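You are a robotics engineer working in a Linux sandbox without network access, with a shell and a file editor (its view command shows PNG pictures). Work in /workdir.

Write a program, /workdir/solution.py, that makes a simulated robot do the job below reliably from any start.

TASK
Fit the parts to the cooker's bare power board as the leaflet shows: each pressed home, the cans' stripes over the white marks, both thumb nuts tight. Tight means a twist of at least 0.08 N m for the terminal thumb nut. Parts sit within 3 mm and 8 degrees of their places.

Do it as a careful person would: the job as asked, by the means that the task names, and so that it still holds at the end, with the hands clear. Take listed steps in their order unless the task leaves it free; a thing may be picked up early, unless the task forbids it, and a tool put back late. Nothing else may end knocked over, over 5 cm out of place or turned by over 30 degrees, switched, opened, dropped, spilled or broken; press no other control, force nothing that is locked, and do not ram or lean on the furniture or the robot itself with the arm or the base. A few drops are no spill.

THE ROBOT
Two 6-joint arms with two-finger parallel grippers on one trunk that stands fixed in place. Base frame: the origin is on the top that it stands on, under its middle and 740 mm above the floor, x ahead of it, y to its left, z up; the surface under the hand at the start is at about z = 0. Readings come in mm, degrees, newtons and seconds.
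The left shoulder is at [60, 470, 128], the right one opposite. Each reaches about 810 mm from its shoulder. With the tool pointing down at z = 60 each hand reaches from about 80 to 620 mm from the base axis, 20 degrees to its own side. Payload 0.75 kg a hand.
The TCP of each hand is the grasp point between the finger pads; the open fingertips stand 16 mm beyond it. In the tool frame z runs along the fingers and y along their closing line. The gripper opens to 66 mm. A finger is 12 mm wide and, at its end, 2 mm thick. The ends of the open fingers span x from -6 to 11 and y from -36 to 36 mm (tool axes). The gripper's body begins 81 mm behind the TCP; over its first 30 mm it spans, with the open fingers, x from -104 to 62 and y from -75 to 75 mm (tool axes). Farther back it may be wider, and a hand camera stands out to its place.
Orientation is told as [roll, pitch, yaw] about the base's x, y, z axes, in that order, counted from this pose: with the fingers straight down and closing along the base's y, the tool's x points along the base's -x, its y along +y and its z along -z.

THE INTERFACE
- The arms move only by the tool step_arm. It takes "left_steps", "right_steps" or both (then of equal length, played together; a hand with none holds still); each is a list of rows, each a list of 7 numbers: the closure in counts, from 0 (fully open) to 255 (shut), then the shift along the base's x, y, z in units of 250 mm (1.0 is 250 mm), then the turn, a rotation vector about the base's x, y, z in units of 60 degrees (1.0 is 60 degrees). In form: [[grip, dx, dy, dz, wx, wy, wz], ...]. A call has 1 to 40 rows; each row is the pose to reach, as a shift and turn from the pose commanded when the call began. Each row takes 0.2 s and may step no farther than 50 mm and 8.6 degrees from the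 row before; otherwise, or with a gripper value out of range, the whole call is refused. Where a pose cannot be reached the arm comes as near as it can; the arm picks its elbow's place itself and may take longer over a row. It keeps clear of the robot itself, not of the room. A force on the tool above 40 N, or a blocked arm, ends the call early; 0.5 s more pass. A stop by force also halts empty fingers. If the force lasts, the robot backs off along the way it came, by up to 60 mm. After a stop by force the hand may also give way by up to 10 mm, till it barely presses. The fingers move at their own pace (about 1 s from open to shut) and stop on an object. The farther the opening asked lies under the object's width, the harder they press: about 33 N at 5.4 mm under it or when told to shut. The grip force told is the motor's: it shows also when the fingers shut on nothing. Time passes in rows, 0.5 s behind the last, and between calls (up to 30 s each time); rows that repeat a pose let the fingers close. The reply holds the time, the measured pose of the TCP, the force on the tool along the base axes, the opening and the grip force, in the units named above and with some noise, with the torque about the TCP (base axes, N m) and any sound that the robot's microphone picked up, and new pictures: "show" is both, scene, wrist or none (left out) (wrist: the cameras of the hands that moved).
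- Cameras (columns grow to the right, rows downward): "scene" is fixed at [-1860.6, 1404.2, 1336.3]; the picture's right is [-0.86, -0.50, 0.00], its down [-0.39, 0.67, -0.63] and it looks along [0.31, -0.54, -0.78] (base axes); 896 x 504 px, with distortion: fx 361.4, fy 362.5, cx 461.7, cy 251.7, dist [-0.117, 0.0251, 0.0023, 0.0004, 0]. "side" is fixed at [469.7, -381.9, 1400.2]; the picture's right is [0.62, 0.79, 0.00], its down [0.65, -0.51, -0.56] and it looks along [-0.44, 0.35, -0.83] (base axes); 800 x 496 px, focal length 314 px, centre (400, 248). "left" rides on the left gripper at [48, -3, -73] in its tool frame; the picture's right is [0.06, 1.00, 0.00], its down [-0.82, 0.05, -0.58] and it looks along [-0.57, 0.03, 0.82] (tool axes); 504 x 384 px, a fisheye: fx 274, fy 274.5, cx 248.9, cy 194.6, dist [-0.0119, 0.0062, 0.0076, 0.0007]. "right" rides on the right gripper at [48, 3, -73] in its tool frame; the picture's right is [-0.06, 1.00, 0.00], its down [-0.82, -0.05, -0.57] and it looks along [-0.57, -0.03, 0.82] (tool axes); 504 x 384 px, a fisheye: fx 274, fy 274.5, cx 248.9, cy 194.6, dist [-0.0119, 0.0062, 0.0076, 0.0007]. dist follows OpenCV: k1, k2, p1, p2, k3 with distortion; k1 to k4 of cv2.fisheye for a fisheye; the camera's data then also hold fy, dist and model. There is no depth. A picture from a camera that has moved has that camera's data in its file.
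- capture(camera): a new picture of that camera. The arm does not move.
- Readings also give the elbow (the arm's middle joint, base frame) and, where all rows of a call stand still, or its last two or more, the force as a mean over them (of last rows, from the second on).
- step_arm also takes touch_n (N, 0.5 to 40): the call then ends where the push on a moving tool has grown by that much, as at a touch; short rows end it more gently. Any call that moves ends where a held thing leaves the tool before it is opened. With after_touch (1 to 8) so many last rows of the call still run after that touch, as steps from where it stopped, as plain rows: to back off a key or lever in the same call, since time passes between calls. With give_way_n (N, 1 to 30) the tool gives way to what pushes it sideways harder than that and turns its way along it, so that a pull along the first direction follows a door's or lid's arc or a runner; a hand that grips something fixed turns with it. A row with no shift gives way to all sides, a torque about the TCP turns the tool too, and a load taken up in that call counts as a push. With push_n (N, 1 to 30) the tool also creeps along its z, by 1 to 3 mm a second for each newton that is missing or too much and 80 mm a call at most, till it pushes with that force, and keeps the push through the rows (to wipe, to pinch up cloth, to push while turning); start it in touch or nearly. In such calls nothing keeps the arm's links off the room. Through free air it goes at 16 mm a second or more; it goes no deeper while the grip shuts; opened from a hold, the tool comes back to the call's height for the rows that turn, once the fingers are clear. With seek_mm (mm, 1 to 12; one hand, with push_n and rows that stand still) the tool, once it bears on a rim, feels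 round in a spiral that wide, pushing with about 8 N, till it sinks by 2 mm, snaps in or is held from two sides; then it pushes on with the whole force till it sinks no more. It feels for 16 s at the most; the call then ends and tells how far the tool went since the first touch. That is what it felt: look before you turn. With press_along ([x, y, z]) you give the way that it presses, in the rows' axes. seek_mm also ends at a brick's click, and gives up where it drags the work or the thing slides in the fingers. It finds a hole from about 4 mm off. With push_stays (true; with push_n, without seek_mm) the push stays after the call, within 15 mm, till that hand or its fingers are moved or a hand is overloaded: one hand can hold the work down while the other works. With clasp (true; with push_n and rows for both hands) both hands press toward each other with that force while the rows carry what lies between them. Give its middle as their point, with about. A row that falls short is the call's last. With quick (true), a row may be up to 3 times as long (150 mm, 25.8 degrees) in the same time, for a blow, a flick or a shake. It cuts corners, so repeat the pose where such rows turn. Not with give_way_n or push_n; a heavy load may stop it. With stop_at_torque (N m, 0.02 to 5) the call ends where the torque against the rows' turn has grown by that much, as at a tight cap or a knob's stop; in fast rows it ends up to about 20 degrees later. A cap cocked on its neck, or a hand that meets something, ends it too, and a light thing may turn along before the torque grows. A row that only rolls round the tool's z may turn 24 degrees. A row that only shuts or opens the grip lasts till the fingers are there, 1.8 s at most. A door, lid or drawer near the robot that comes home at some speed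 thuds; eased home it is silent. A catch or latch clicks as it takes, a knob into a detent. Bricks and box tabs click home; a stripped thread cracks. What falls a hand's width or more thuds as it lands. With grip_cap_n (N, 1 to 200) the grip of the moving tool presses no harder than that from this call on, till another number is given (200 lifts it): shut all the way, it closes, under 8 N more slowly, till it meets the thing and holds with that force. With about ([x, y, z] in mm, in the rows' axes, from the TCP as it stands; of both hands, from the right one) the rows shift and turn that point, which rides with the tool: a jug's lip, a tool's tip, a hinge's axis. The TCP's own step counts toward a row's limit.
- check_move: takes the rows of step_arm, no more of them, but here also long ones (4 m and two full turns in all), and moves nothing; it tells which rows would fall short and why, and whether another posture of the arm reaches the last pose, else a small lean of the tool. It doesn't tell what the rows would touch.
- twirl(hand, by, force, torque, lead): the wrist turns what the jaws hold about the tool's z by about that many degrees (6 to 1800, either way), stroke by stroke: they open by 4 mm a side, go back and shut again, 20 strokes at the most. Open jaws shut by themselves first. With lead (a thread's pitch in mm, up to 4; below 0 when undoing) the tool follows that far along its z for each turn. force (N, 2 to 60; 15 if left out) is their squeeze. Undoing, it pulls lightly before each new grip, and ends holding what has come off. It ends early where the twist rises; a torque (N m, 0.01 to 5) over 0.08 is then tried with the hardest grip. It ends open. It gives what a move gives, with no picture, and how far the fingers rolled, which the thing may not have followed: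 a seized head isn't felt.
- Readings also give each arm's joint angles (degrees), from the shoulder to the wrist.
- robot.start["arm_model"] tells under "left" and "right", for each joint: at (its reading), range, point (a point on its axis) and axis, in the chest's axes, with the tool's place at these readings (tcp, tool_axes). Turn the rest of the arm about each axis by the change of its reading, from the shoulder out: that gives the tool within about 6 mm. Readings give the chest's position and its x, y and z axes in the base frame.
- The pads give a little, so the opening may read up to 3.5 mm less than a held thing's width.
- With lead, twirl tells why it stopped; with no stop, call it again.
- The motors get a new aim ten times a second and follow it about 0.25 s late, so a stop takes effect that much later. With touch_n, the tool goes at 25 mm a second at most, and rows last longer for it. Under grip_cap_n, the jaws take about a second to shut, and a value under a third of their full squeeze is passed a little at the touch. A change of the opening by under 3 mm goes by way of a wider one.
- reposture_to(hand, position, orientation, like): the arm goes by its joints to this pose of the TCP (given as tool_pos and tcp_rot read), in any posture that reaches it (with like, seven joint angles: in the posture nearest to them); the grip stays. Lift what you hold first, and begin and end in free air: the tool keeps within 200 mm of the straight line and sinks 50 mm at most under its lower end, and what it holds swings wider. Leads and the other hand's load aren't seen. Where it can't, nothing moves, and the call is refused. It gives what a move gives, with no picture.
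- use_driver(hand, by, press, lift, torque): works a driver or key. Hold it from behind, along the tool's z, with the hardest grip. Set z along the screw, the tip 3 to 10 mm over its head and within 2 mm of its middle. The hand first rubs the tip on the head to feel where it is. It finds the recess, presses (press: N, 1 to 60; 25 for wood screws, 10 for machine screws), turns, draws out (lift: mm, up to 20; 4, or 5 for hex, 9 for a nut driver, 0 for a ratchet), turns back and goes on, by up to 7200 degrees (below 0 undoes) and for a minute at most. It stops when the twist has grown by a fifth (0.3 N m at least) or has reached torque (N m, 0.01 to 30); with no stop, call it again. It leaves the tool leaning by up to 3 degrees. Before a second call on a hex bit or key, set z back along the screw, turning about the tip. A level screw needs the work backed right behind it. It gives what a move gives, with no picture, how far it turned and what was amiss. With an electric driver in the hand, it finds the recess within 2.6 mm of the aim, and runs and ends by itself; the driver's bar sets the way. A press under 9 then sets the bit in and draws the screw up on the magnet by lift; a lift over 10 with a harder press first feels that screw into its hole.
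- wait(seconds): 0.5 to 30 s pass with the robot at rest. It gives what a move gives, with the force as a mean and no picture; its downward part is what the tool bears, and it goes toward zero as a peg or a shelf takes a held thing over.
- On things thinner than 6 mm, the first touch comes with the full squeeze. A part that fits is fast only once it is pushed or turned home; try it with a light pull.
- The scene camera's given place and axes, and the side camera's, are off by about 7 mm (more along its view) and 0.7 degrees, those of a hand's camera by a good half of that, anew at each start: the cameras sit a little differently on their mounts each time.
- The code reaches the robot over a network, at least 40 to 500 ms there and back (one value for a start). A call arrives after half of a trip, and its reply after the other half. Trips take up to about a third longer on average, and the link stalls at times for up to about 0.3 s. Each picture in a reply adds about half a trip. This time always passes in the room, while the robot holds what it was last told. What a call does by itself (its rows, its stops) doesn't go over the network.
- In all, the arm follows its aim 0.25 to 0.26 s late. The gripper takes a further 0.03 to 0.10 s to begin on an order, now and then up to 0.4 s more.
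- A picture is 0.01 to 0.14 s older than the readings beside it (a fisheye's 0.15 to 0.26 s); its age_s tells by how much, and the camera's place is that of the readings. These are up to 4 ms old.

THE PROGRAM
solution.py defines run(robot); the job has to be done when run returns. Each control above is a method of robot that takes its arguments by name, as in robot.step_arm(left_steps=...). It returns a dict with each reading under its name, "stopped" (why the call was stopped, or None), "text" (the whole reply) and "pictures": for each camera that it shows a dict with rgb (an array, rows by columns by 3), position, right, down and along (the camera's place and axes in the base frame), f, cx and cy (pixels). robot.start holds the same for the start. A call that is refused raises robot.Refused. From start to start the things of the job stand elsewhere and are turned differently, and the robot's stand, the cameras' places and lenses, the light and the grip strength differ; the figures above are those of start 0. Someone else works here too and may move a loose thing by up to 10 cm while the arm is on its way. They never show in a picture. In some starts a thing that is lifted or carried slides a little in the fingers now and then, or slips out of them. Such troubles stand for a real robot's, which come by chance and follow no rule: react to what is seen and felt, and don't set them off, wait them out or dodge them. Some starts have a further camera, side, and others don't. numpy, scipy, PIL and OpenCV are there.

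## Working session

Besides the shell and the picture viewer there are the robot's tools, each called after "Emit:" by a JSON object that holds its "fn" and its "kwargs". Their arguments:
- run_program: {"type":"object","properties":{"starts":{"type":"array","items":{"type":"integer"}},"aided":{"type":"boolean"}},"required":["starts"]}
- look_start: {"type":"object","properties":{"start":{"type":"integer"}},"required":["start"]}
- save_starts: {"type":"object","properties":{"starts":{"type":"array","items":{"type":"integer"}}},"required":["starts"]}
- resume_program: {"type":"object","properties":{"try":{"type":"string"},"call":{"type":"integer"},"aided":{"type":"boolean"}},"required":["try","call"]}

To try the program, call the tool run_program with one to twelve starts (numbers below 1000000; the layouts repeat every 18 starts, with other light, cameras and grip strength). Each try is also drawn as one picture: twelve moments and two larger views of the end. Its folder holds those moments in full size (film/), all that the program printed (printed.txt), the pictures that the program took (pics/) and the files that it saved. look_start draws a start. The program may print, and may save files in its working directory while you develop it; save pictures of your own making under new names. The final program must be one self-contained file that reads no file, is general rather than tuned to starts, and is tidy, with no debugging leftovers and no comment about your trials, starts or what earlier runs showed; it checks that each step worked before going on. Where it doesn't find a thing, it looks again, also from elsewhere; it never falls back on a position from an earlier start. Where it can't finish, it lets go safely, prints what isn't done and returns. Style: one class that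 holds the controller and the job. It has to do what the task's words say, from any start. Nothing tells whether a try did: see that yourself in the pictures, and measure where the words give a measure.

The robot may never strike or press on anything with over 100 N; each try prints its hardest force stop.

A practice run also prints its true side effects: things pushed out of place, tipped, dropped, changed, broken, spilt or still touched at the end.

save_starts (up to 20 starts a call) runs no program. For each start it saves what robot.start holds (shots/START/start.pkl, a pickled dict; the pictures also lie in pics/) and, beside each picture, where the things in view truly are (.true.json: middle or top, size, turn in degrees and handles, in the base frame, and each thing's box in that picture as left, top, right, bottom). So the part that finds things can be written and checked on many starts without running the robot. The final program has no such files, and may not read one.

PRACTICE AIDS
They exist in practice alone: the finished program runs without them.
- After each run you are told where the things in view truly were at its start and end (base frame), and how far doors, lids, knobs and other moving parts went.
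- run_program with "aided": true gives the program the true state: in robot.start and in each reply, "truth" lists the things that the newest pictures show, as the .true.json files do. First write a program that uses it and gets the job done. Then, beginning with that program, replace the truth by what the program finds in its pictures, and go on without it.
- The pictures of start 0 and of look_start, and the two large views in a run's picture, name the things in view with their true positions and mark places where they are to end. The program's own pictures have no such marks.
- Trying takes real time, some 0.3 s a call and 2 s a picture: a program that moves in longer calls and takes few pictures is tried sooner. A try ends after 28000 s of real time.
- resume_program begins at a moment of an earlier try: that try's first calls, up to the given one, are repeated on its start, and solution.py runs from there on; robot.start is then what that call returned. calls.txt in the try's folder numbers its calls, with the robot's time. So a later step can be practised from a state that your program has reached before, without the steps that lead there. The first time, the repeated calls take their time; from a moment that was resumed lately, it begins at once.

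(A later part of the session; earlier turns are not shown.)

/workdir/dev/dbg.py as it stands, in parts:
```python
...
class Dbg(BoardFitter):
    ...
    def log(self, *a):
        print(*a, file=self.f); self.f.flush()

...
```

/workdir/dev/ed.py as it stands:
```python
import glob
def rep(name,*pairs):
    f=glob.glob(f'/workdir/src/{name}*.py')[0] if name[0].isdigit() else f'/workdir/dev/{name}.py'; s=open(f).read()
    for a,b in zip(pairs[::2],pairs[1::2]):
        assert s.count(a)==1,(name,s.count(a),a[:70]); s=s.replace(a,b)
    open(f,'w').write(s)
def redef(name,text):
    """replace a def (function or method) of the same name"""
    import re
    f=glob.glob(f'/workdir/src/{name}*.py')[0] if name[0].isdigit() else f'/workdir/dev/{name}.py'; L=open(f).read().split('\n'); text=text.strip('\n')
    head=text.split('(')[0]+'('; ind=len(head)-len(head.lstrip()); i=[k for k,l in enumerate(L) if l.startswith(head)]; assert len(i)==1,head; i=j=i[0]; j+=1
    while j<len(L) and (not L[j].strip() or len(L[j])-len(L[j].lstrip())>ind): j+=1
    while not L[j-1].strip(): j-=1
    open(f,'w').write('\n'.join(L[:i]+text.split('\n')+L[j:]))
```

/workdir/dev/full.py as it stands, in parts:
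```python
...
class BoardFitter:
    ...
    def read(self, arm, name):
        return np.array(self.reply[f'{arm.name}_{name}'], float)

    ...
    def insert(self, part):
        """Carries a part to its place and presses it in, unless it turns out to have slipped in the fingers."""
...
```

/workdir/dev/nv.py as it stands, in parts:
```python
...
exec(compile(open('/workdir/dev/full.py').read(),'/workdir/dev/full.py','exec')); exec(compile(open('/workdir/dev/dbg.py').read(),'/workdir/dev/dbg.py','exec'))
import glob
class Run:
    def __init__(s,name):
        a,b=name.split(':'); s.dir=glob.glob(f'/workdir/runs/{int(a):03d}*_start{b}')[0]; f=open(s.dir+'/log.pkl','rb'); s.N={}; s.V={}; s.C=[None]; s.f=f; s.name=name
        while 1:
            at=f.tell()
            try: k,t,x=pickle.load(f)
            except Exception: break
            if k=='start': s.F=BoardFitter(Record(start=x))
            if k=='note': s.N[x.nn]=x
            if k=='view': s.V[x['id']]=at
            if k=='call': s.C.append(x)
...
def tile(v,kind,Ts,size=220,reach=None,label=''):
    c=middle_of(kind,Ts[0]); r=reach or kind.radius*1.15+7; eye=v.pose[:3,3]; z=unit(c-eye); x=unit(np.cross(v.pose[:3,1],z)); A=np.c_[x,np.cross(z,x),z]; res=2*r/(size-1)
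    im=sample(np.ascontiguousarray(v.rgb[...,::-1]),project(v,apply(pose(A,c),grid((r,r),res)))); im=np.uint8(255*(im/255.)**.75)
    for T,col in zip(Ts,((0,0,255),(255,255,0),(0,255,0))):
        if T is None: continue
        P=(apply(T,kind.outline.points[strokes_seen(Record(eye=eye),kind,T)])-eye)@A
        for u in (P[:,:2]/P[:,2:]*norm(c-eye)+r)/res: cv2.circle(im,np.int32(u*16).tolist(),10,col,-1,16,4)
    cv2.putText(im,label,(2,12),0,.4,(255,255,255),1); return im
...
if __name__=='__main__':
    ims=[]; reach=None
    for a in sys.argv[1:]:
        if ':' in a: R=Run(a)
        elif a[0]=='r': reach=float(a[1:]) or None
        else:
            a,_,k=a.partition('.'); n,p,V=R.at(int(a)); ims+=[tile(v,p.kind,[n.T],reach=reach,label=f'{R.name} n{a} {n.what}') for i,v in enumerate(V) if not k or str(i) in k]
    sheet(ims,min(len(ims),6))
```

Emit:
{"fn": "run_program", "kwargs": {"starts": [38,39,40,42,43,44,45,47], "aided": true}}

```text
start 38: the program ran to its end; ended at 3623 s after 1487 calls; force stops 0; side effects: none; picture: runs/019_start38/film.png
truly, at the start (base frame, mm): power transistor middle [178.0, -200.0, 29.0], turned -90.0 degrees; bridge rectifier middle [288.0, -140.0, 29.0], turned -90.0 degrees; finned heat sink middle [432.0, 129.0, 22.0], turned -69.0 degrees; black box capacitor middle [299.0, -306.0, 9.0], turned -175.0 degrees; blue box capacitor middle [134.0, 234.0, 19.0], turned 90.0 degrees; ring choke middle [392.0, 28.0, 19.0], turned -120.0 degrees; yellow box capacitor middle [392.0, -157.0, 19.0], turned -155.0 degrees; disc varistor middle [233.0, 275.0, 27.0], turned -90.0 degrees; brown can capacitor middle [242.0, -290.0, 8.0], turned -72.0 degrees; small transformer middle [77.0, 271.0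, 12.0], turned -131.0 degrees; blue can capacitor middle [108.0, 164.0, 6.0], turned -4.0 degrees; blue can capacitor middle [111.0, -265.0, 6.0], turned -164.0 degrees; round buzzer middle [164.0, 353.0, 7.0], turned 117.0 degrees; spring clip middle [144.0, 15.0, 26.0], turned -90.0 degrees; spring clip middle [144.0, -35.0, 26.0], turned -90.0 degrees; terminal thumb nut middle [219.0, 242.0, 27.0], turned -8.0 degrees
truly, at the end (base frame, mm): power transistor middle [287.0, 29.0, 50.0], turned 88.0 degrees; bridge rectifier middle [286.0, -12.0, 50.0], turned 88.0 degrees; finned heat sink middle [304.0, 6.0, 51.0], turned -92.0 degrees; black box capacitor middle [310.0, 81.0, 52.0], turned 88.0 degrees; blue box capacitor middle [274.0, 82.0, 51.0], turned 88.0 degrees; ring choke middle [293.0, 124.0, 56.0], turned -92.0 degrees; yellow box capacitor middle [244.0, 117.0, 50.0], turned -92.0 degrees; disc varistor middle [208.0, 68.0, 48.0], turned 88.0 degrees; brown can capacitor middle [240.0, 71.0, 51.0], turned -92.0 degrees; small transformer middle [244.0, 32.0, 47.0], turned -92.0 degrees; blue can capacitor middle [208.0, 31.0, 49.0], turned -92.0 degrees; blue can capacitor middle [207.0, -1.0, 49.0], turned -92.0 degrees; round buzzer middle [245.0, -5.0, 44.0], turned -92.0 degrees; spring clip middle [288.0, -11.0, 60.0], turned 89.0 degrees; spring clip middle [289.0, 25.0, 60.0], turned -92.0 degrees; terminal thumb nut middle [211.0, -47.0, 62.0], turned -118.0 degrees
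Setback: the fingers missed the heat sink.
Setback: the blue can left the fingers.
Setback: the left hand missed the yellow box.

start 39: the program ran to its end; ended at 3539 s after 1388 calls; force stops 0; side effects: none; picture: runs/019_start39/film.png
truly, at the start (base frame, mm): power transistor middle [128.0, -200.0, 29.0], turned -90.0 degrees; bridge rectifier middle [238.0, -140.0, 29.0], turned -90.0 degrees; finned heat sink middle [208.0, 343.0, 21.0], turned 53.0 degrees; black box capacitor middle [306.0, -37.0, 24.0], turned 91.0 degrees; blue box capacitor middle [284.0, 321.0, 19.0], turned 179.0 degrees; ring choke middle [390.0, -49.0, 7.0], turned -116.0 degrees; yellow box capacitor middle [314.0, -320.0, 7.0], turned -161.0 degrees; disc varistor middle [183.0, 275.0, 27.0], turned -90.0 degrees; brown can capacitor middle [378.0, -139.0, 8.0], turned -142.0 degrees; small transformer middle [341.0, 178.0, 24.0], turned 91.0 degrees; blue can capacitor middle [294.0, 169.0, 18.0], turned -179.0 degrees; round buzzer middle [371.0, 142.0, 7.0], turned 179.0 degrees; spring clip middle [94.0, 15.0, 26.0], turned -90.0 degrees; spring clip middle [94.0, -35.0, 26.0], turned -90.0 degrees; terminal thumb nut middle [192.0, 232.0, 27.0], turned 82.0 degrees; terminal thumb nut middle [293.0, -218.0, 27.0], turned -115.0 degrees
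truly, at the end (base frame, mm): bridge rectifier middle [241.0, -13.0, 50.0], turned 90.0 degrees; finned heat sink middle [259.0, 5.0, 51.0], turned -90.0 degrees; black box capacitor middle [262.0, 80.0, 52.0], turned -90.0 degrees; blue box capacitor middle [226.0, 80.0, 51.0], turned 90.0 degrees; ring choke middle [245.0, 122.0, 56.0], turned 90.0 degrees; yellow box capacitor middle [194.0, 114.0, 50.0], turned 90.0 degrees; disc varistor middle [160.0, 64.0, 48.0], turned -90.0 degrees; brown can capacitor middle [192.0, 68.0, 51.0], turned -90.0 degrees; small transformer middle [198.0, 29.0, 47.0], turned 90.0 degrees; blue can capacitor middle [162.0, 28.0, 49.0], turned -90.0 degrees; blue can capacitor middle [162.0, -5.0, 49.0], turned -90.0 degrees; spring clip middle [243.0, -13.0, 60.0], turned -90.0 degrees; terminal thumb nut middle [168.0, -51.0, 62.0], turned 72.0 degrees; terminal thumb nut middle [220.0, -52.0, 62.0], turned -44.0 degrees; ceramic fuse middle [160.0, 108.0, 49.0], turned -90.0 degrees; power board leaflet middle [520.0, 42.0, 133.0], turned -93.0 degrees

start 40: the program ran to its end; ended at 5774 s after 2222 calls; force stops 0; side effects: none; picture: runs/019_start40/film.png
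truly, at the start (base frame, mm): power transistor middle [128.0, -200.0, 29.0], turned -90.0 degrees; bridge rectifier middle [238.0, -140.0, 29.0], turned -90.0 degrees; finned heat sink middle [37.0, 157.0, 15.0], turned -99.0 degrees; black box capacitor middle [375.0, -85.0, 18.0], turned -45.0 degrees; blue box capacitor middle [349.0, 87.0, 19.0], turned 144.0 degrees; ring choke middle [275.0, -292.0, 7.0], turned -180.0 degrees; disc varistor middle [183.0, 275.0, 27.0], turned -90.0 degrees; brown can capacitor middle [379.0, -50.0, 8.0], turned 145.0 degrees; small transformer middle [381.0, 109.0, 8.0], turned 77.0 degrees; blue can capacitor middle [249.0, 418.0, 6.0], turned -79.0 degrees; blue can capacitor middle [362.0, 1.0, 6.0], turned 91.0 degrees; round buzzer middle [152.0, 171.0, 19.0], turned -178.0 degrees; terminal thumb nut middle [288.0, 205.0, 27.0], turned 83.0 degrees; terminal thumb nut middle [300.0, -169.0, 27.0], turned 54.0 degrees; power board leaflet middle [506.0, 109.0, 133.0], turned -91.0 degrees; circuit board holder middle [213.0, 35.0, 38.0], turned -90.0 degrees
truly, at the end (base frame, mm): finned heat sink middle [260.0, 5.0, 51.0], turned -90.0 degrees; black box capacitor middle [263.0, 80.0, 52.0], turned 90.0 degrees; blue box capacitor middle [227.0, 79.0, 51.0], turned 90.0 degrees; ring choke middle [246.0, 122.0, 56.0], turned -90.0 degrees; yellow box capacitor middle [195.0, 112.0, 50.0], turned -90.0 degrees; disc varistor middle [161.0, 62.0, 48.0], turned -90.0 degrees; brown can capacitor middle [193.0, 67.0, 51.0], turned -90.0 degrees; small transformer middle [199.0, 29.0, 47.0], turned 90.0 degrees; blue can capacitor middle [163.0, -6.0, 49.0], turned -90.0 degrees; blue can capacitor middle [163.0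, 27.0, 49.0], turned -90.0 degrees; ceramic fuse middle [161.0, 107.0, 49.0], turned -90.0 degrees; power board leaflet middle [507.0, 110.0, 133.0], turned -92.0 degrees; circuit board holder middle [213.0, 35.0, 38.0], turned -90.0 degrees
Setback: the heat sink was not found.
Setback: the heat sink was not found.
Setback: the heat sink was not found.
Setback: the heat sink was not found.
Setback: the heat sink was not found.
Setback: the heat sink was not found.
Setback: no grasp reaches the clip.
Setback: no grasp reaches the clip.
Setback: no grasp reaches the clip.
Setback: no grasp reaches the clip.
Setback: no grasp reaches the clip.
Setback: no grasp reaches the clip.
Setback: no grasp reaches the clip.
Setback: no grasp reaches the clip.
Setback: the right hand missed the transformer.
Setback: the right hand missed the transformer.

start 42: the program ran to its end; ended at 3423 s after 1375 calls; force stops 0; side effects: none; picture: runs/019_start42/film.png
truly, at the start (base frame, mm): power transistor middle [178.0, -250.0, 29.0], turned -90.0 degrees; bridge rectifier middle [288.0, -190.0, 29.0], turned -90.0 degrees; finned heat sink middle [417.0, 46.0, 23.0], turned -131.0 degrees; black box capacitor middle [375.0, -358.0, 9.0], turned 9.0 degrees; blue box capacitor middle [409.0, 215.0, 15.0], turned -98.0 degrees; ring choke middle [136.0, -270.0, 19.0], turned -92.0 degrees; yellow box capacitor middle [174.0, -333.0, 12.0], turned 66.0 degrees; disc varistor middle [233.0, 225.0, 27.0], turned -90.0 degrees; brown can capacitor middle [306.0, -359.0, 8.0], turned 149.0 degrees; small transformer middle [215.0, 308.0, 10.0], turned -28.0 degrees; blue can capacitor middle [144.0, 154.0, 20.0], turned -101.0 degrees; blue can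 capacitor middle [397.0, -208.0, 18.0], turned -171.0 degrees; round buzzer middle [267.0, 307.0, 7.0], turned 117.0 degrees; spring clip middle [144.0, -35.0, 26.0], turned -90.0 degrees; spring clip middle [144.0, -85.0, 26.0], turned -90.0 degrees; terminal thumb nut middle [279.0, 241.0, 27.0], turned -46.0 degrees
truly, at the end (base frame, mm): power transistor middle [292.0, -23.0, 50.0], turned 90.0 degrees; bridge rectifier middle [292.0, -62.0, 50.0], turned -90.0 degrees; finned heat sink middle [310.0, -45.0, 51.0], turned -90.0 degrees; black box capacitor middle [313.0, 31.0, 52.0], turned -90.0 degrees; blue box capacitor middle [277.0, 30.0, 51.0], turned 90.0 degrees; ring choke middle [136.0, -270.0, 19.0], turned -92.0 degrees; yellow box capacitor middle [245.0, 63.0, 50.0], turned 90.0 degrees; disc varistor middle [211.0, 13.0, 48.0], turned -90.0 degrees; brown can capacitor middle [243.0, 17.0, 51.0], turned -90.0 degrees; small transformer middle [249.0, -21.0, 47.0], turned 90.0 degrees; blue can capacitor middle [213.0, -23.0, 49.0], turned -90.0 degrees; blue can capacitor middle [213.0, -55.0, 49.0], turned -90.0 degrees; round buzzer middle [251.0, -57.0, 44.0], turned 90.0 degrees; spring clip middle [294.0, -63.0, 60.0], turned 90.0 degrees; spring clip middle [457.0, -380.0, 8.0], turned -166.0 degrees; terminal thumb nut middle [271.0, -102.0, 62.0], turned -136.0 degrees
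Setback: no grasp reaches the clip.
Setback: no grasp reaches the clip.
Setback: no grasp reaches the clip.
Setback: no grasp reaches the clip.
Setback: no grasp reaches the clip.
Setback: no grasp reaches the clip.
Setback: no grasp reaches the clip.
Setback: no grasp reaches the clip.
Setback: no grasp reaches the choke.
Setback: the fingers missed the choke.
Setback: no grasp reaches the choke.
Setback: the fingers missed the choke.
Setback: the fingers missed the choke.
Setback: the fingers missed the choke.
Setback: no grasp reaches the choke.
Setback: the fingers missed the choke.
Setback: the fingers missed the choke.

start 43: the program ran to its end; ended at 4130 s after 1529 calls; force stops 0; side effects: none; picture: runs/019_start43/film.png
truly, at the start (base frame, mm): power transistor middle [228.0, -200.0, 29.0], turned -90.0 degrees; bridge rectifier middle [338.0, -140.0, 29.0], turned -90.0 degrees; finned heat sink middle [462.0, 79.0, 17.0], turned -97.0 degrees; black box capacitor middle [287.0, -223.0, 31.0], turned -76.0 degrees; blue box capacitor middle [227.0, 359.0, 12.0], turned -126.0 degrees; ring choke middle [288.0, -291.0, 7.0], turned -10.0 degrees; yellow box capacitor middle [130.0, -156.0, 15.0], turned 168.0 degrees; disc varistor middle [283.0, 275.0, 27.0], turned -90.0 degrees; brown can capacitor middle [206.0, -319.0, 8.0], turned 81.0 degrees; small transformer middle [461.0, 308.0, 12.0], turned -109.0 degrees; blue can capacitor middle [474.0, 284.0, 6.0], turned -150.0 degrees; blue can capacitor middle [183.0, 208.0, 18.0], turned 92.0 degrees; round buzzer middle [205.0, 153.0, 21.0], turned 41.0 degrees; spring clip middle [194.0, 15.0, 26.0], turned -90.0 degrees; spring clip middle [194.0, -35.0, 26.0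], turned -90.0 degrees; terminal thumb nut middle [376.0, 265.0, 27.0], turned -154.0 degrees
truly, at the end (base frame, mm): power transistor middle [341.0, 27.0, 50.0], turned 90.0 degrees; bridge rectifier middle [341.0, -13.0, 50.0], turned -90.0 degrees; finned heat sink middle [359.0, 5.0, 51.0], turned -90.0 degrees; black box capacitor middle [362.0, 79.0, 52.0], turned 90.0 degrees; blue box capacitor middle [326.0, 79.0, 51.0], turned 90.0 degrees; ring choke middle [344.0, 122.0, 56.0], turned 90.0 degrees; yellow box capacitor middle [294.0, 113.0, 50.0], turned -90.0 degrees; disc varistor middle [260.0, 63.0, 48.0], turned 90.0 degrees; brown can capacitor middle [292.0, 67.0, 51.0], turned -90.0 degrees; small transformer middle [298.0, 29.0, 47.0], turned 90.0 degrees; blue can capacitor middle [262.0, 27.0, 49.0], turned -90.0 degrees; blue can capacitor middle [262.0, -6.0, 49.0], turned -90.0 degrees; round buzzer middle [300.0, -8.0, 44.0], turned 90.0 degrees; spring clip middle [294.0, -384.0, 8.0], turned -161.0 degrees; spring clip middle [343.0, 27.0, 60.0], turned -90.0 degrees; terminal thumb nut middle [268.0, -52.0, 62.0], turned 159.0 degrees
Setback: the left hand missed the transistor.
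Setback: the left hand missed the transistor.
Setback: the left hand missed the clip.
Setback: the left hand missed the clip.
Setback: the left hand missed the clip.
Setback: the left hand missed the clip.
Setback: the left hand missed the clip.
Setback: the left hand missed the clip.
Setback: the left hand missed the clip.
Setback: the left hand missed the clip.
Setback: the left hand missed the clip.
Setback: the blue can left the fingers.

start 44: the program ran to its end; ended at 5727 s after 2199 calls; force stops 0; side effects: none; picture: runs/019_start44/film.png
truly, at the start (base frame, mm): power transistor middle [178.0, -200.0, 29.0], turned -90.0 degrees; bridge rectifier middle [288.0, -140.0, 29.0], turned -90.0 degrees; finned heat sink middle [121.0, 222.0, 21.0], turned 88.0 degrees; black box capacitor middle [427.0, 100.0, 17.0], turned -99.0 degrees; blue box capacitor middle [326.0, 324.0, 19.0], turned -169.0 degrees; ring choke middle [73.0, -344.0, 15.0], turned 137.0 degrees; yellow box capacitor middle [427.0, -175.0, 7.0], turned -80.0 degrees; disc varistor middle [233.0, 275.0, 27.0], turned -90.0 degrees; brown can capacitor middle [412.0, -6.0, 8.0], turned -144.0 degrees; small transformer middle [206.0, 375.0, 12.0], turned -59.0 degrees; blue can capacitor middle [183.0, 238.0, 28.0], turned -60.0 degrees; round buzzer middle [419.0, -105.0, 7.0], turned -175.0 degrees; spring clip middle [144.0, 15.0, 26.0], turned -90.0 degrees; spring clip middle [144.0, -35.0, 26.0], turned -90.0 degrees; terminal thumb nut middle [367.0, 219.0, 27.0], turned 180.0 degrees; terminal thumb nut middle [217.0, -223.0, 27.0], turned 159.0 degrees
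truly, at the end (base frame, mm): power transistor middle [291.0, 27.0, 50.0], turned 90.0 degrees; bridge rectifier middle [291.0, -13.0, 50.0], turned -90.0 degrees; finned heat sink middle [309.0, 5.0, 51.0], turned -90.0 degrees; black box capacitor middle [312.0, 80.0, 52.0], turned 90.0 degrees; blue box capacitor middle [276.0, 80.0, 51.0], turned -90.0 degrees; ring choke middle [294.0, 122.0, 56.0], turned 90.0 degrees; yellow box capacitor middle [244.0, 113.0, 50.0], turned -90.0 degrees; disc varistor middle [211.0, 61.0, 48.0], turned 96.0 degrees; brown can capacitor middle [242.0, 67.0, 51.0], turned -90.0 degrees; small transformer middle [248.0, 29.0, 47.0], turned 90.0 degrees; blue can capacitor middle [212.0, 28.0, 49.0], turned -90.0 degrees; round buzzer middle [250.0, -7.0, 44.0], turned -90.0 degrees; spring clip middle [293.0, -11.0, 60.0], turned -90.0 degrees; spring clip middle [293.0, 28.0, 61.0], turned -92.0 degrees; terminal thumb nut middle [218.0, -52.0, 62.0], turned -155.0 degrees; terminal thumb nut middle [270.0, -52.0, 62.0], turned -55.0 degrees
Setback: the fingers missed the heat sink.
Setback: the clip was not found.
Setback: the clip was not found.
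Setback: the clip was not found.
Setback: the clip was not found.
Setback: the clip was not found.
Setback: the clip was not found.
Setback: the clip was not found.
Setback: the clip was not found.
Setback: the fingers missed the buzzer.
Setback: the blue can left the fingers.
Setback: the blue can left the fingers.
Setback: the blue can left the fingers.
Setback: the blue can left the fingers.
Setback: the blue can left the fingers.
Setback: the blue can left the fingers.
Setback: the blue can left the fingers.
Setback: the blue can left the fingers.
Setback: the blue can left the fingers.

start 45: the program ran to its end; ended at 4394 s after 1669 calls; force stops 0; side effects: none; picture: runs/019_start45/film.png
truly, at the start (base frame, mm): power transistor middle [228.0, -250.0, 29.0], turned -90.0 degrees; bridge rectifier middle [338.0, -190.0, 29.0], turned -90.0 degrees; finned heat sink middle [471.0, 213.0, 13.0], turned -87.0 degrees; black box capacitor middle [485.0, -15.0, 9.0], turned -137.0 degrees; blue box capacitor middle [134.0, 174.0, 7.0], turned 16.0 degrees; ring choke middle [283.0, -366.0, 7.0], turned 45.0 degrees; yellow box capacitor middle [459.0, -296.0, 14.0], turned -134.0 degrees; disc varistor middle [283.0, 225.0, 27.0], turned -90.0 degrees; brown can capacitor middle [465.0, -161.0, 8.0], turned 85.0 degrees; small transformer middle [183.0, 246.0, 24.0], turned -14.0 degrees; blue can capacitor middle [205.0, 122.0, 20.0], turned -5.0 degrees; blue can capacitor middle [200.0, 83.0, 18.0], turned 0.0 degrees; round buzzer middle [282.0, 272.0, 21.0], turned 171.0 degrees; spring clip middle [194.0, -35.0, 26.0], turned -90.0 degrees; spring clip middle [194.0, -85.0, 26.0], turned -90.0 degrees; terminal thumb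 nut middle [245.0, 221.0, 27.0], turned 7.0 degrees
truly, at the end (base frame, mm): finned heat sink middle [360.0, -46.0, 51.0], turned -90.0 degrees; black box capacitor middle [363.0, 29.0, 52.0], turned -90.0 degrees; blue box capacitor middle [327.0, 29.0, 51.0], turned -90.0 degrees; ring choke middle [345.0, 71.0, 57.0], turned -90.0 degrees; yellow box capacitor middle [295.0, 62.0, 50.0], turned 90.0 degrees; disc varistor middle [261.0, 13.0, 48.0], turned 90.0 degrees; brown can capacitor middle [293.0, 16.0, 51.0], turned -90.0 degrees; small transformer middle [299.0, -22.0, 47.0], turned -90.0 degrees; blue can capacitor middle [263.0, -23.0, 49.0], turned -90.0 degrees; blue can capacitor middle [263.0, -56.0, 49.0], turned -90.0 degrees; round buzzer middle [303.0, -60.0, 44.0], turned 90.0 degrees; spring clip middle [392.0, -382.0, 8.0], turned -166.0 degrees; terminal thumb nut middle [269.0, -103.0, 62.0], turned 7.0 degrees; terminal thumb nut middle [321.0, -103.0, 62.0], turned -154.0 degrees; ceramic fuse middle [261.0, 58.0, 51.0], turned 90.0 degrees; circuit board holder middle [313.0, -16.0, 38.0], turned -90.0 degrees
Setback: no grasp reaches the clip.
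Setback: no grasp reaches the clip.
Setback: no grasp reaches the clip.
Setback: no grasp reaches the clip.
Setback: no grasp reaches the clip.
Setback: no grasp reaches the clip.
Setback: no grasp reaches the clip.
Setback: no grasp reaches the clip.
Setback: the left hand missed the yellow box.
Setback: the left hand missed the yellow box.

start 47: the program ran to its end; ended at 4141 s after 1679 calls; force stops 0; side effects: none; picture: runs/019_start47/film.png
truly, at the start (base frame, mm): power transistor middle [178.0, -250.0, 29.0], turned -90.0 degrees; bridge rectifier middle [288.0, -190.0, 29.0], turned -90.0 degrees; finned heat sink middle [408.0, 215.0, 22.0], turned -162.0 degrees; black box capacitor middle [444.0, 23.0, 9.0], turned 63.0 degrees; blue box capacitor middle [157.0, 323.0, 7.0], turned 11.0 degrees; ring choke middle [389.0, -64.0, 19.0], turned -39.0 degrees; yellow box capacitor middle [377.0, -307.0, 19.0], turned -160.0 degrees; disc varistor middle [233.0, 225.0, 27.0], turned -90.0 degrees; brown can capacitor middle [50.0, -184.0, 8.0], turned 135.0 degrees; small transformer middle [289.0, 296.0, 12.0], turned 11.0 degrees; blue can capacitor middle [211.0, 322.0, 6.0], turned -99.0 degrees; blue can capacitor middle [232.0, -282.0, 28.0], turned 100.0 degrees; round buzzer middle [59.0, 161.0, 7.0], turned 91.0 degrees; spring clip middle [144.0, -35.0, 26.0], turned -90.0 degrees; spring clip middle [144.0, -85.0, 26.0], turned -90.0 degrees; terminal thumb nut middle [213.0, 165.0, 27.0], turned -180.0 degrees
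truly, at the end (base frame, mm): finned heat sink middle [300.0, -46.0, 51.0], turned -93.0 degrees; black box capacitor middle [307.0, 29.0, 52.0], turned -93.0 degrees; blue box capacitor middle [271.0, 31.0, 51.0], turned 87.0 degrees; ring choke middle [290.0, 72.0, 56.0], turned -93.0 degrees; yellow box capacitor middle [240.0, 65.0, 50.0], turned 87.0 degrees; disc varistor middle [204.0, 17.0, 48.0], turned 87.0 degrees; brown can capacitor middle [236.0, 19.0, 51.0], turned -93.0 degrees; small transformer middle [241.0, -19.0, 47.0], turned -93.0 degrees; blue can capacitor middle [204.0, -19.0, 49.0], turned -93.0 degrees; blue can capacitor middle [224.0, -284.0, 27.0], turned 99.0 degrees; round buzzer middle [241.0, -57.0, 44.0], turned 87.0 degrees; terminal thumb nut middle [207.0, -99.0, 62.0], turned 18.0 degrees; ceramic fuse middle [206.0, 61.0, 49.0], turned 87.0 degrees; power board leaflet middle [566.0, -122.0, 133.0], turned -90.0 degrees
Setback: the blue can left the fingers.
Setback: the blue can left the fingers.
Setback: the blue can left the fingers.
Setback: the blue can left the fingers.
Setback: the blue can left the fingers.
Setback: the blue can left the fingers.
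Setback: the blue can left the fingers.
Setback: the blue can left the fingers.
Setback: the blue can left the fingers.
```

```bash
cd /workdir/dev; cat > sm.py <<'E'
# summary of runs: per part, the number of takes/pushes and troubles
import sys,re,glob,collections
for f in sorted(glob.glob(f'/workdir/runs/{int(sys.argv[1]):03d}_*/log.txt')):
    txt=open(f).read(); secs=re.split(r'^n(\d+) #\d+ ==== (.*?)  t=(\d+) real=(\d+)',txt,flags=re.M); out=f.split('/')[-2][9:]+' prep %ss:'%(secs[3] if len(secs)>1 else '?')
    for i in range(1,len(secs),5):
        nn,name,t,real,body=secs[i:i+5]; c=collections.Counter(re.findall(r'^n\d+ #\d+ (\w+)',body,flags=re.M)); last=re.findall(r'^  #\d+ (\d+)s',body,flags=re.M); dt=int(last[-1])-int(t) if last else 0
        pr=len(re.findall('force=3 ',body)); bad=c['TROUBLE'] or pr>1 or c['pregrasp']>1 or c['examine']>2 or c['candidates'] or 'FAILED' in body or c['pressed']
        if bad: out+=f" [n{nn} {name} {dt}s"+''.join(f' {k}{v}' for k,v in (('pick',c['pregrasp']),('ex',c['examine']),('press',pr),('top',c['pressed']),('search',c['candidates']),('trouble',c['TROUBLE'])) if v)+' CRASH'*('CRASH' in body)+' FAILED'*('FAILED' in body)+']'
    print(out, 'real',secs[-2] if len(secs)>1 else '')
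E
python3 sm.py 19; cat > L <<'E'
#!/bin/bash
# L run:start from to [pattern]
r=${1%:*}; s=${1#*:}; f=$(printf '/workdir/runs/%03d_start%s/log.txt' $r $s)
sed -n "/^n$2 /,/^n$3 /p" $f | grep -v '^  ' | grep -E "${4:-.}" | grep -vE "${5:-anchor}" | sed -E 's/-0\.0([] ])/0\1/g; s/\.0([] ])/\1/g; s/score=(-?[0-9]+)\.[0-9]+/sc=\1/; s/share=/sh=/; s/  / /g; s/sounds= //; s/best=0 //' | cut -c1-170
E
chmod +x L
```

```text
38 prep 380s: [n78 heat sink 212s pick2 ex1 press2 top1 trouble1] [n121 clip 416s pick1 press9 top8 FAILED] [n301 nut 442s pick1 search1] [n460 blue can 374s pick4 ex3 press3 trouble1] [n572 yellow box 198s pick1 ex3 press1 trouble1] [n659 choke 143s pick1 ex1 press2 top1] real 5324
39 prep 430s: [n232 fuse 259s pick3 press6 top3 FAILED] [n351 buzzer 371s pick2 ex2 press7] [n454 blue can 428s pick2 ex3 press7] real 5564
40 prep 477s: [n55 transistor 318s pick2 ex5 press1] [n114 heat sink 1149s pick1 ex2 press2 top1 search13 trouble6] [n191 clip 186s pick1 press1 trouble8 FAILED] [n398 fuse 333s pick3 press6 top3 FAILED] [n510 transformer 249s pick1 ex3 press1 trouble2] [n543 buzzer 236s pick3 ex1 press1] [n637 brown can 710s pick3 ex4 press13] [n831 yellow box 191s pick1 ex3 press1] [n901 black box 193s pick2 ex1 press2] [n952 choke 226s pick1 ex2 press4] real 8139
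42 prep 395s: [n53 transistor 106s pick1 ex1 press2] [n87 heat sink 151s pick1 ex1 press2 top1] [n140 clip 245s pick1 ex3 trouble8 FAILED] [n319 transformer 139s pick1 ex1 press2] [n355 buzzer 163s pick1 ex1 press1 search1] [n383 blue can 145s pick1 ex1 press2] [n447 brown can 350s pick2 ex2 press7] [n622 choke 190s pick6 trouble9 FAILED] real 4998
43 prep 422s: [n52 transistor 403s pick2 ex7 press1 trouble2] [n138 clip 485s pick1 ex11 trouble9 FAILED] [n192 clip 143s pick1 press2 top1] [n267 nut 657s pick3 ex2 search1] [n450 blue can 290s pick2 ex2 press1 search2 trouble1] [n536 yellow box 133s pick1 ex1 press2] real 5753
44 prep 381s: [n73 heat sink 152s pick2 ex1 press2 top1 trouble1] [n143 clip 2094s pick1 press1 search17 trouble8 FAILED] [n433 varistor 247s pick1 press5 top4] [n563 buzzer 126s pick2 press1 trouble1] [n617 blue can 287s pick9 trouble9 FAILED] [n672 brown can 518s pick3 ex2 press16] [n949 choke 111s pick1 ex1 press2] real 8031
45 prep 460s: [n54 transistor 189s pick1 ex3 press1] [n95 heat sink 227s pick1 press5 top1] [n165 clip 123s pick1 press2 top1] [n199 clip 219s pick1 ex2 trouble8 FAILED] [n249 nut 476s pick1 search1] [n350 fuse 380s pick1 press9 top8 FAILED] [n485 buzzer 572s pick3 ex2 press10 top3 FAILED] [n728 yellow box 240s pick1 ex3 press1 trouble2] real 6419
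47 prep 398s: [n76 heat sink 98s pick1 press2] [n107 clip 337s pick1 ex2 press6 top5] [n196 clip 195s pick1 ex1 press2 top1] [n390 buzzer 173s pick2 ex1 press1] [n421 blue can 467s pick2 ex3 press10] [n548 blue can 495s pick9 search2 trouble9 FAILED] [n661 blue box 167s pick1 ex1 press2 top1] real 6069
```

View /workdir/runs/019_start39/film.png

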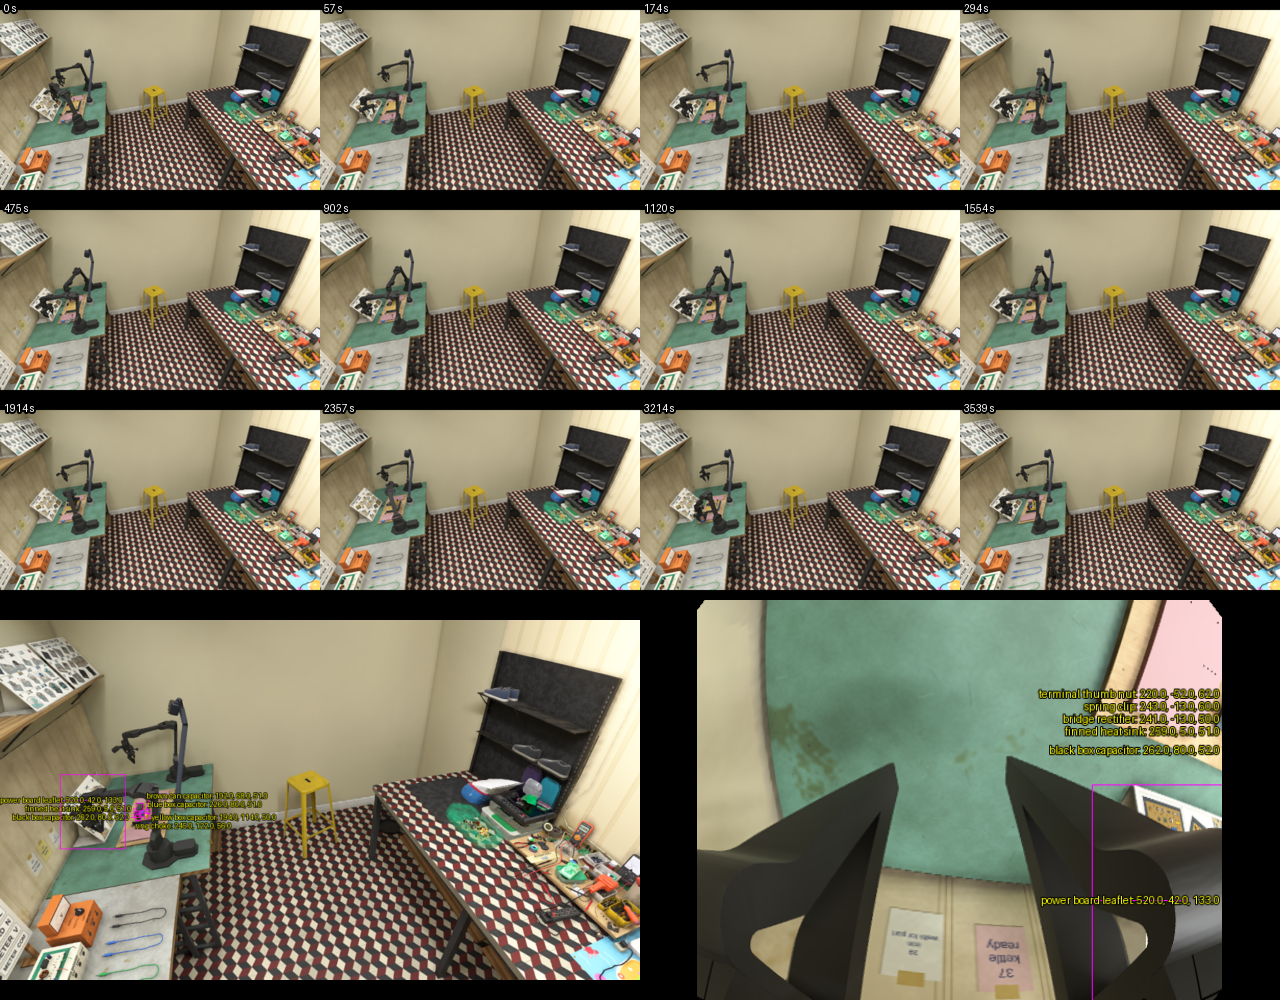

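```bash
cd /workdir/dev; ./L 19:38 121 165 . 'anchor|hover|chain'; echo; ./L 19:40 191 222 . 'anchor|hover|chain'; echo; ./L 19:42 140 165 . 'anchor|hover'
```

```text
n121 #263 ==== clip t=762 real=1069
n122 #266 again d[-0.4 0.4 0.1] r[3.1 0.5 -0.6] TRUE[1.1 -0.2 -0.3] tilt 0 sc=19 sh=0.59
n123 #266 misfit beside=151.18 above=-34.08 turned=3.26
n125 #269 pregrasp d[0.4 -0.4 0] r[0 -0.1 -0.5] TRUE[1.6 0.1 -0.3] tilt 0 sh=0.65 opening=26.00 room=[4.6 3.6 6 6]
n126 #277 take off=[-0.6 0.4 -0.7] opening=11.50 width=12.00
n127 #279 feel d[0.1 -0.1 0] r[0.1 -1.7 0] TRUE[1.9 -0.3 -0.7] tilt 2 sc=21 sh=0.61
n130 #280 feel d[0.2 -0.4 -0.1] r[-0.1 1 -0.5] TRUE[2.4 -0.4 -0.9] tilt 5 sc=6 sh=0.57
n133 #283 feel d[0 -0.5 0] r[-0.1 0.3 -0.6] TRUE[1.2 0.2 -1.4] tilt 4 sc=1 sh=0.64
n135 #284 push force=3 off=[0.4 0.1 1.4] F=[-1.3 -1.6 4.6]
! #285 r insert/press/push heard: snap, pop
n136 #285 push force=8 off=[-0.4 0.6 0.1] sounds=snap, pop F=[-2.9 -6.1 5.8]
n140 #291 inspect at[291.6 -13.9 61.1] up[0 0 1] TRUE[1.4 0.9 -0.1] tilt 0 sc=22 sh=0.64 lead=inf
n141 #291 misfit beside=0.02 above=0.70 turned=0.92
n142 #302 push force=3 off=[0.2 -0.3 0.6] F=[4.2 -8.9 3.5]
n143 #303 push force=8 off=[0.2 0.8 0.5] F=[0.3 1.3 3.6]
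n144 #304 push force=13 off=[0 1.1 -1.2] F=[-0.5 -1 9.3]
n145 #305 push force=17 off=[-0.3 1.1 -1.2] F=[-1.4 2.9 9.8]
n146 #306 push force=21 off=[-0.4 1.1 -1.3] F=[1 -2.9 15.4]
n147 #307 push force=25 off=[-0.5 1 -1.4] F=[-1.4 2.1 15.8]
n148 #309 pressed home height=-1.37 fast=False
n152 #313 again d[0.7 0.5 -1.1] r[3 -2.3 0.8] TRUE[1.9 0.2 0] tilt 0 sc=20 sh=0.64
n153 #313 misfit beside=1.33 above=-0.35 turned=3.87
n154 #321 push force=3 off=[0.6 0.2 2.9] F=[2.3 -5.6 3.8]
n155 #322 push force=8 off=[0.6 1.1 -0.9] F=[-1.3 3 1.8]
n156 #323 push force=13 off=[0.5 1 -1.4] F=[0.4 -1.7 9.7]
n157 #324 push force=17 off=[0.3 0.9 -1.5] F=[1.3 -2.6 13.7]
n158 #325 push force=21 off=[0.1 1 -1.5] F=[0.8 -1.7 15.4]
n159 #326 push force=25 off=[0.1 1 -1.5] F=[-1.6 3.3 15.7]
n160 #328 pressed home height=-1.54 fast=False
n164 #332 again d[0.1 0 -0.2] r[1.4 -1.4 0.3] TRUE[3 0.1 0.1] tilt 0 sc=22 sh=0.66
n165 #332 misfit beside=1.68 above=-0.47 turned=5.79

n191 #638 ==== clip t=2012 real=2712
n192 #641 again d[0.2 0.1 -0.4] r[3 -0.5 0.1] TRUE[-1 1.4 -0.1] tilt 0 sc=20 sh=0.62
n193 #641 misfit beside=151.93 above=-34.39 turned=3.43
n195 #644 pregrasp d[0 -0.2 -0.2] r[0 0.1 0.5] TRUE[-0.9 1.4 0.1] tilt 0 sh=0.65 opening=26.00 room=[0.6 0.6 0.6 0.6]
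n196 #649 take off=[-0.6 -0.1 0.2] opening=11.20 width=12.00
n197 #651 feel d[-0.7 0 0.2] r[0 4.8 0.3] TRUE[-0.9 0.5 0.9] tilt 3 sc=16 sh=0.49
n200 #653 feel d[-0.3 0 0] r[0 2.2 0.1] TRUE[-1 4.4 1.6] tilt 5 sc=4 sh=0.50
n203 #657 feel d[0.2 0 0] r[0 1.2 0] TRUE[-1 3.9 1.1] tilt 8 sc=2 sh=0.48
n206 #665 feel d[0.2 0 0] r[0 -0.1 -0.1] TRUE[-1.8 3.8 1] tilt 9 sc=1 sh=0.49
n208 #666 push force=3 off=[-0.3 -0.8 0.4] F=[-0.5 -0.7 3.1]
n209 #667 push force=8 off=[-0.3 -1.3 -1.6] F=[0.4 0.8 7.5]
n210 #668 push force=13 off=[-0.3 -1.6 -1.9] F=[1.6 2.8 13]
n211 #669 push force=17 off=[-0.3 -2.2 -1.8] F=[-0.2 0.5 15.3]
n212 #670 push force=21 off=[-0.4 -2.6 -2.1] F=[-1.7 -2.7 14.5]
n213 #671 push force=25 off=[-0.2 -3.6 -2.9] F=[0.5 0.9 18.3]
n217 #678 inspect at[244.5 -19 59.2] up[0 0 1] TRUE[-0.5 3 0.8] tilt 5 sc=20 sh=0.64 lead=inf
n218 #678 misfit beside=3.54 above=-1.30 turned=0.42
n220 #678 TROUBLE why=no grasp reaches the clip

n140 #279 ==== clip t=790 real=1087
n141 #282 again d[-0.6 -0.2 -0.1] r[-1.7 1.8 -0.5] TRUE[7.7 -2.3 0.8] tilt 0 sc=15 sh=0.54
n142 #282 misfit beside=162.26 above=-34.76 turned=2.49
n143 #282 chain R 0.6 (w12 t0 p[0 0 13]) picktilt 2 
n144 #284 pregrasp d[-0.3 -0.4 -0.2] r[0 0 -0.1] TRUE[8.1 -2.6 1] tilt 0 sh=0.63 opening=26.00 room=[5 4 6 6]
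n145 #291 take off=[0 -0.1 -0.3] opening=10.90 width=12.00
n146 #293 feel d[0.2 0.8 -0.1] r[0 2.4 0.2] TRUE[7.1 -2.4 1.2] tilt 2 sc=12 sh=0.76
n147 #293 chain R 0.5 (w12 t2 p[-0.5 -0.8 13.4]) 
n149 #295 feel d[-3.5 0 1.5] r[0.1 17.1 -0.1] TRUE[8.7 1.8 0] tilt 4 best=6 sc=6 sh=0.67
n150 #296 chain R 1.7 (w12 t19 p[1.5 -0.8 12.5]) 
n151 #301 examine d[0.6 0.1 2.1] r[5.3 6.2 86.5] TRUE[6.3 0.8 1.3] tilt 57 sc=8 lead=0.02 sh=0.52
n152 #301 chain R 2.9 (w12 t27 p[-0.8 -0.5 11.3]) 
n154 #304 feel d[-0.1 1.1 0.2] r[15.6 1 0.3] TRUE[11.5 -3.1 -0.7] tilt 28 best=5 sc=7 sh=0.57
n155 #305 chain R 5.9 (w12 t42 p[-0.8 -0.5 11.3]) 
n156 #311 examine d[0.5 -0.1 0.2] r[-15.3 -1.1 -0.2] TRUE[5.4 1.8 0.9] tilt 57 sc=8 lead=0.01 sh=0.53
n157 #311 chain R 3.1 (w12 t27 p[-0.7 -1.3 11.4]) 
n159 #314 feel d[0.1 -1.9 -0.2] r[-16.2 -0.9 0] TRUE[9.9 -2.5 -0.4] tilt 29 best=10 sc=8 sh=0.64
n160 #315 chain R 0.7 (w12 t11 p[-0.8 -0.6 11.7]) 
n161 #321 examine d[-0.1 0.7 -0.1] r[-1.1 -142.9 -108.5] TRUE[6.8 0.1 1.8] tilt 56 sc=5 lead=0.03 sh=0.56
n162 #321 chain none 
n163 #329 inspect at[447.6 -378.1 6.3] up[0 0 -1] TRUE[9.4 -1.9 1.7] tilt 0 sc=39 sh=0.66 lead=0.01
n164 #329 misfit beside=391.80 above=-39.11 turned=177.98
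n165 #329 chain none 
```

```bash
cd /workdir/dev; cat > /tmp/p.py <<'E'
import sys; sys.path.insert(0,'/workdir/dev')
from ed import *
rep('nv',"        elif a[0]=='r': reach=float(a[1:]) or None\n","        elif a[0]=='r': reach=float(a[1:]) or None\n        elif a=='raw': RAW=True\n        elif a=='fit': RAW=False\n        elif a[0]=='s': size=int(a[1:])\n",
"ims=[]; reach=None","ims=[]; reach=None; size=220","[n.T],reach=reach,","[n.T],size,reach=reach,","min(len(ims),6))","min(len(ims),1320//size))","        if T is None: continue","        if T is None or RAW: continue","import glob\n","import glob\nRAW=False\n",
"            if k=='note'","            if k=='prep': s.F.__dict__.update(x)\n            if k=='survey': s.survey=x\n            if k=='note'")
E
python3 /tmp/p.py; timeout 200 python3 nv.py raw r16 19:42 163 151 156 141 146 149 19:38 127 133 140.01 19:40 217 192
```

```text
Traceback (most recent call last):
  File "/workdir/dev/nv.py", line 36, in <module>
    elif a[0]=='r': reach=float(a[1:]) or None
                          ~~~~~^^^^^^^
ValueError: could not convert string to float: 'aw'
```

View /tmp/o.png

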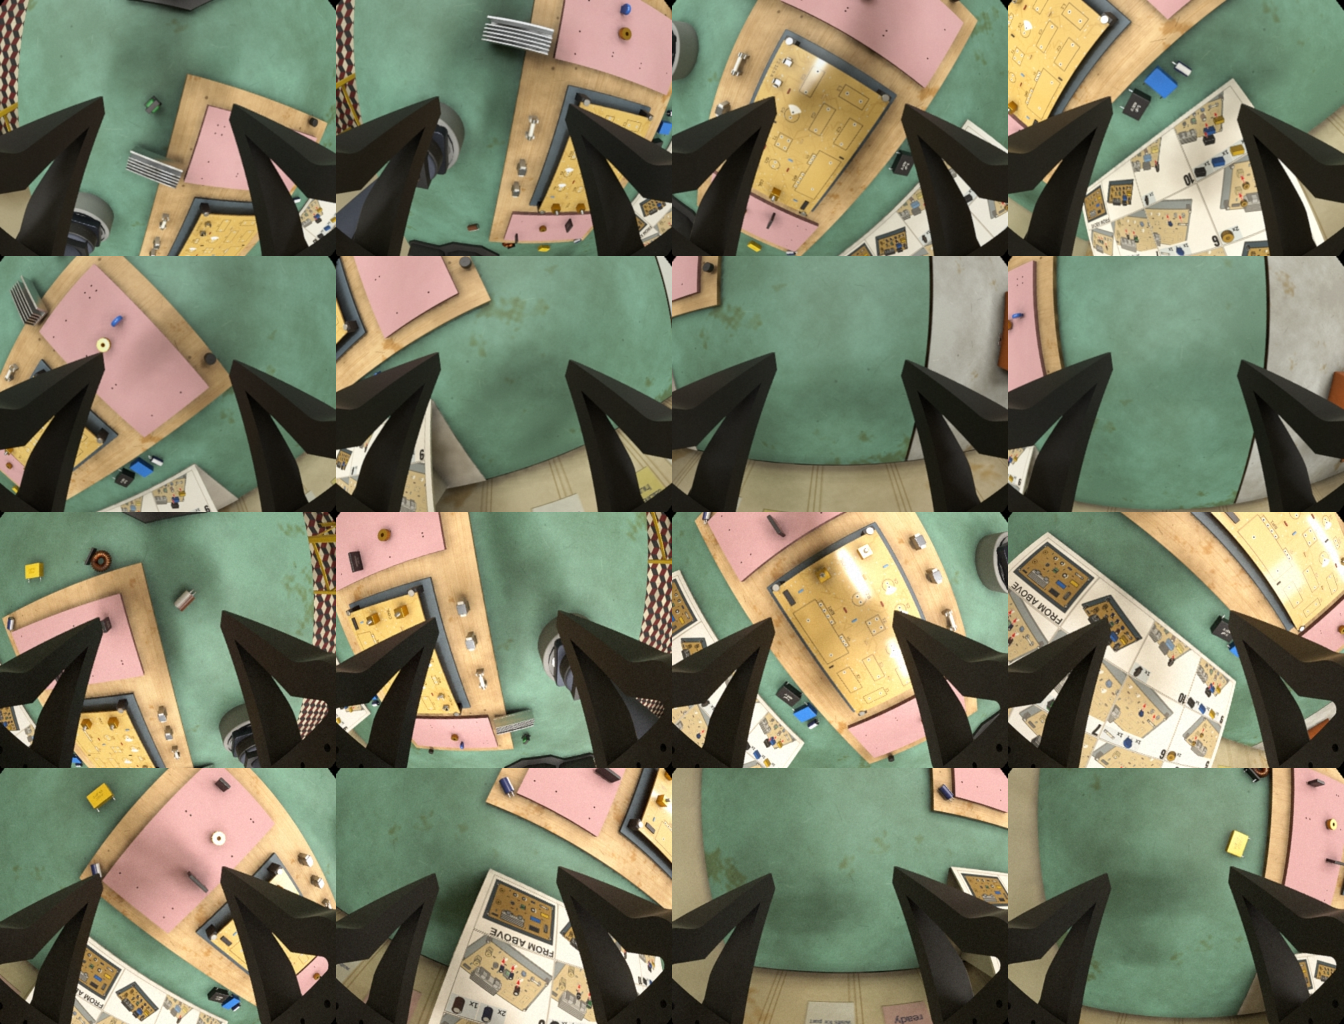

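```bash
cd /workdir/dev; sed -i "s/elif a\[0\]=='r':/elif a[0]=='r' and a!='raw':/" nv.py; rm /tmp/o.png; timeout 200 python3 nv.py raw r16 19:42 163 151 156 141 146 149 19:38 127 133 140.01 19:40 217 192
```

```text
(no output)
```

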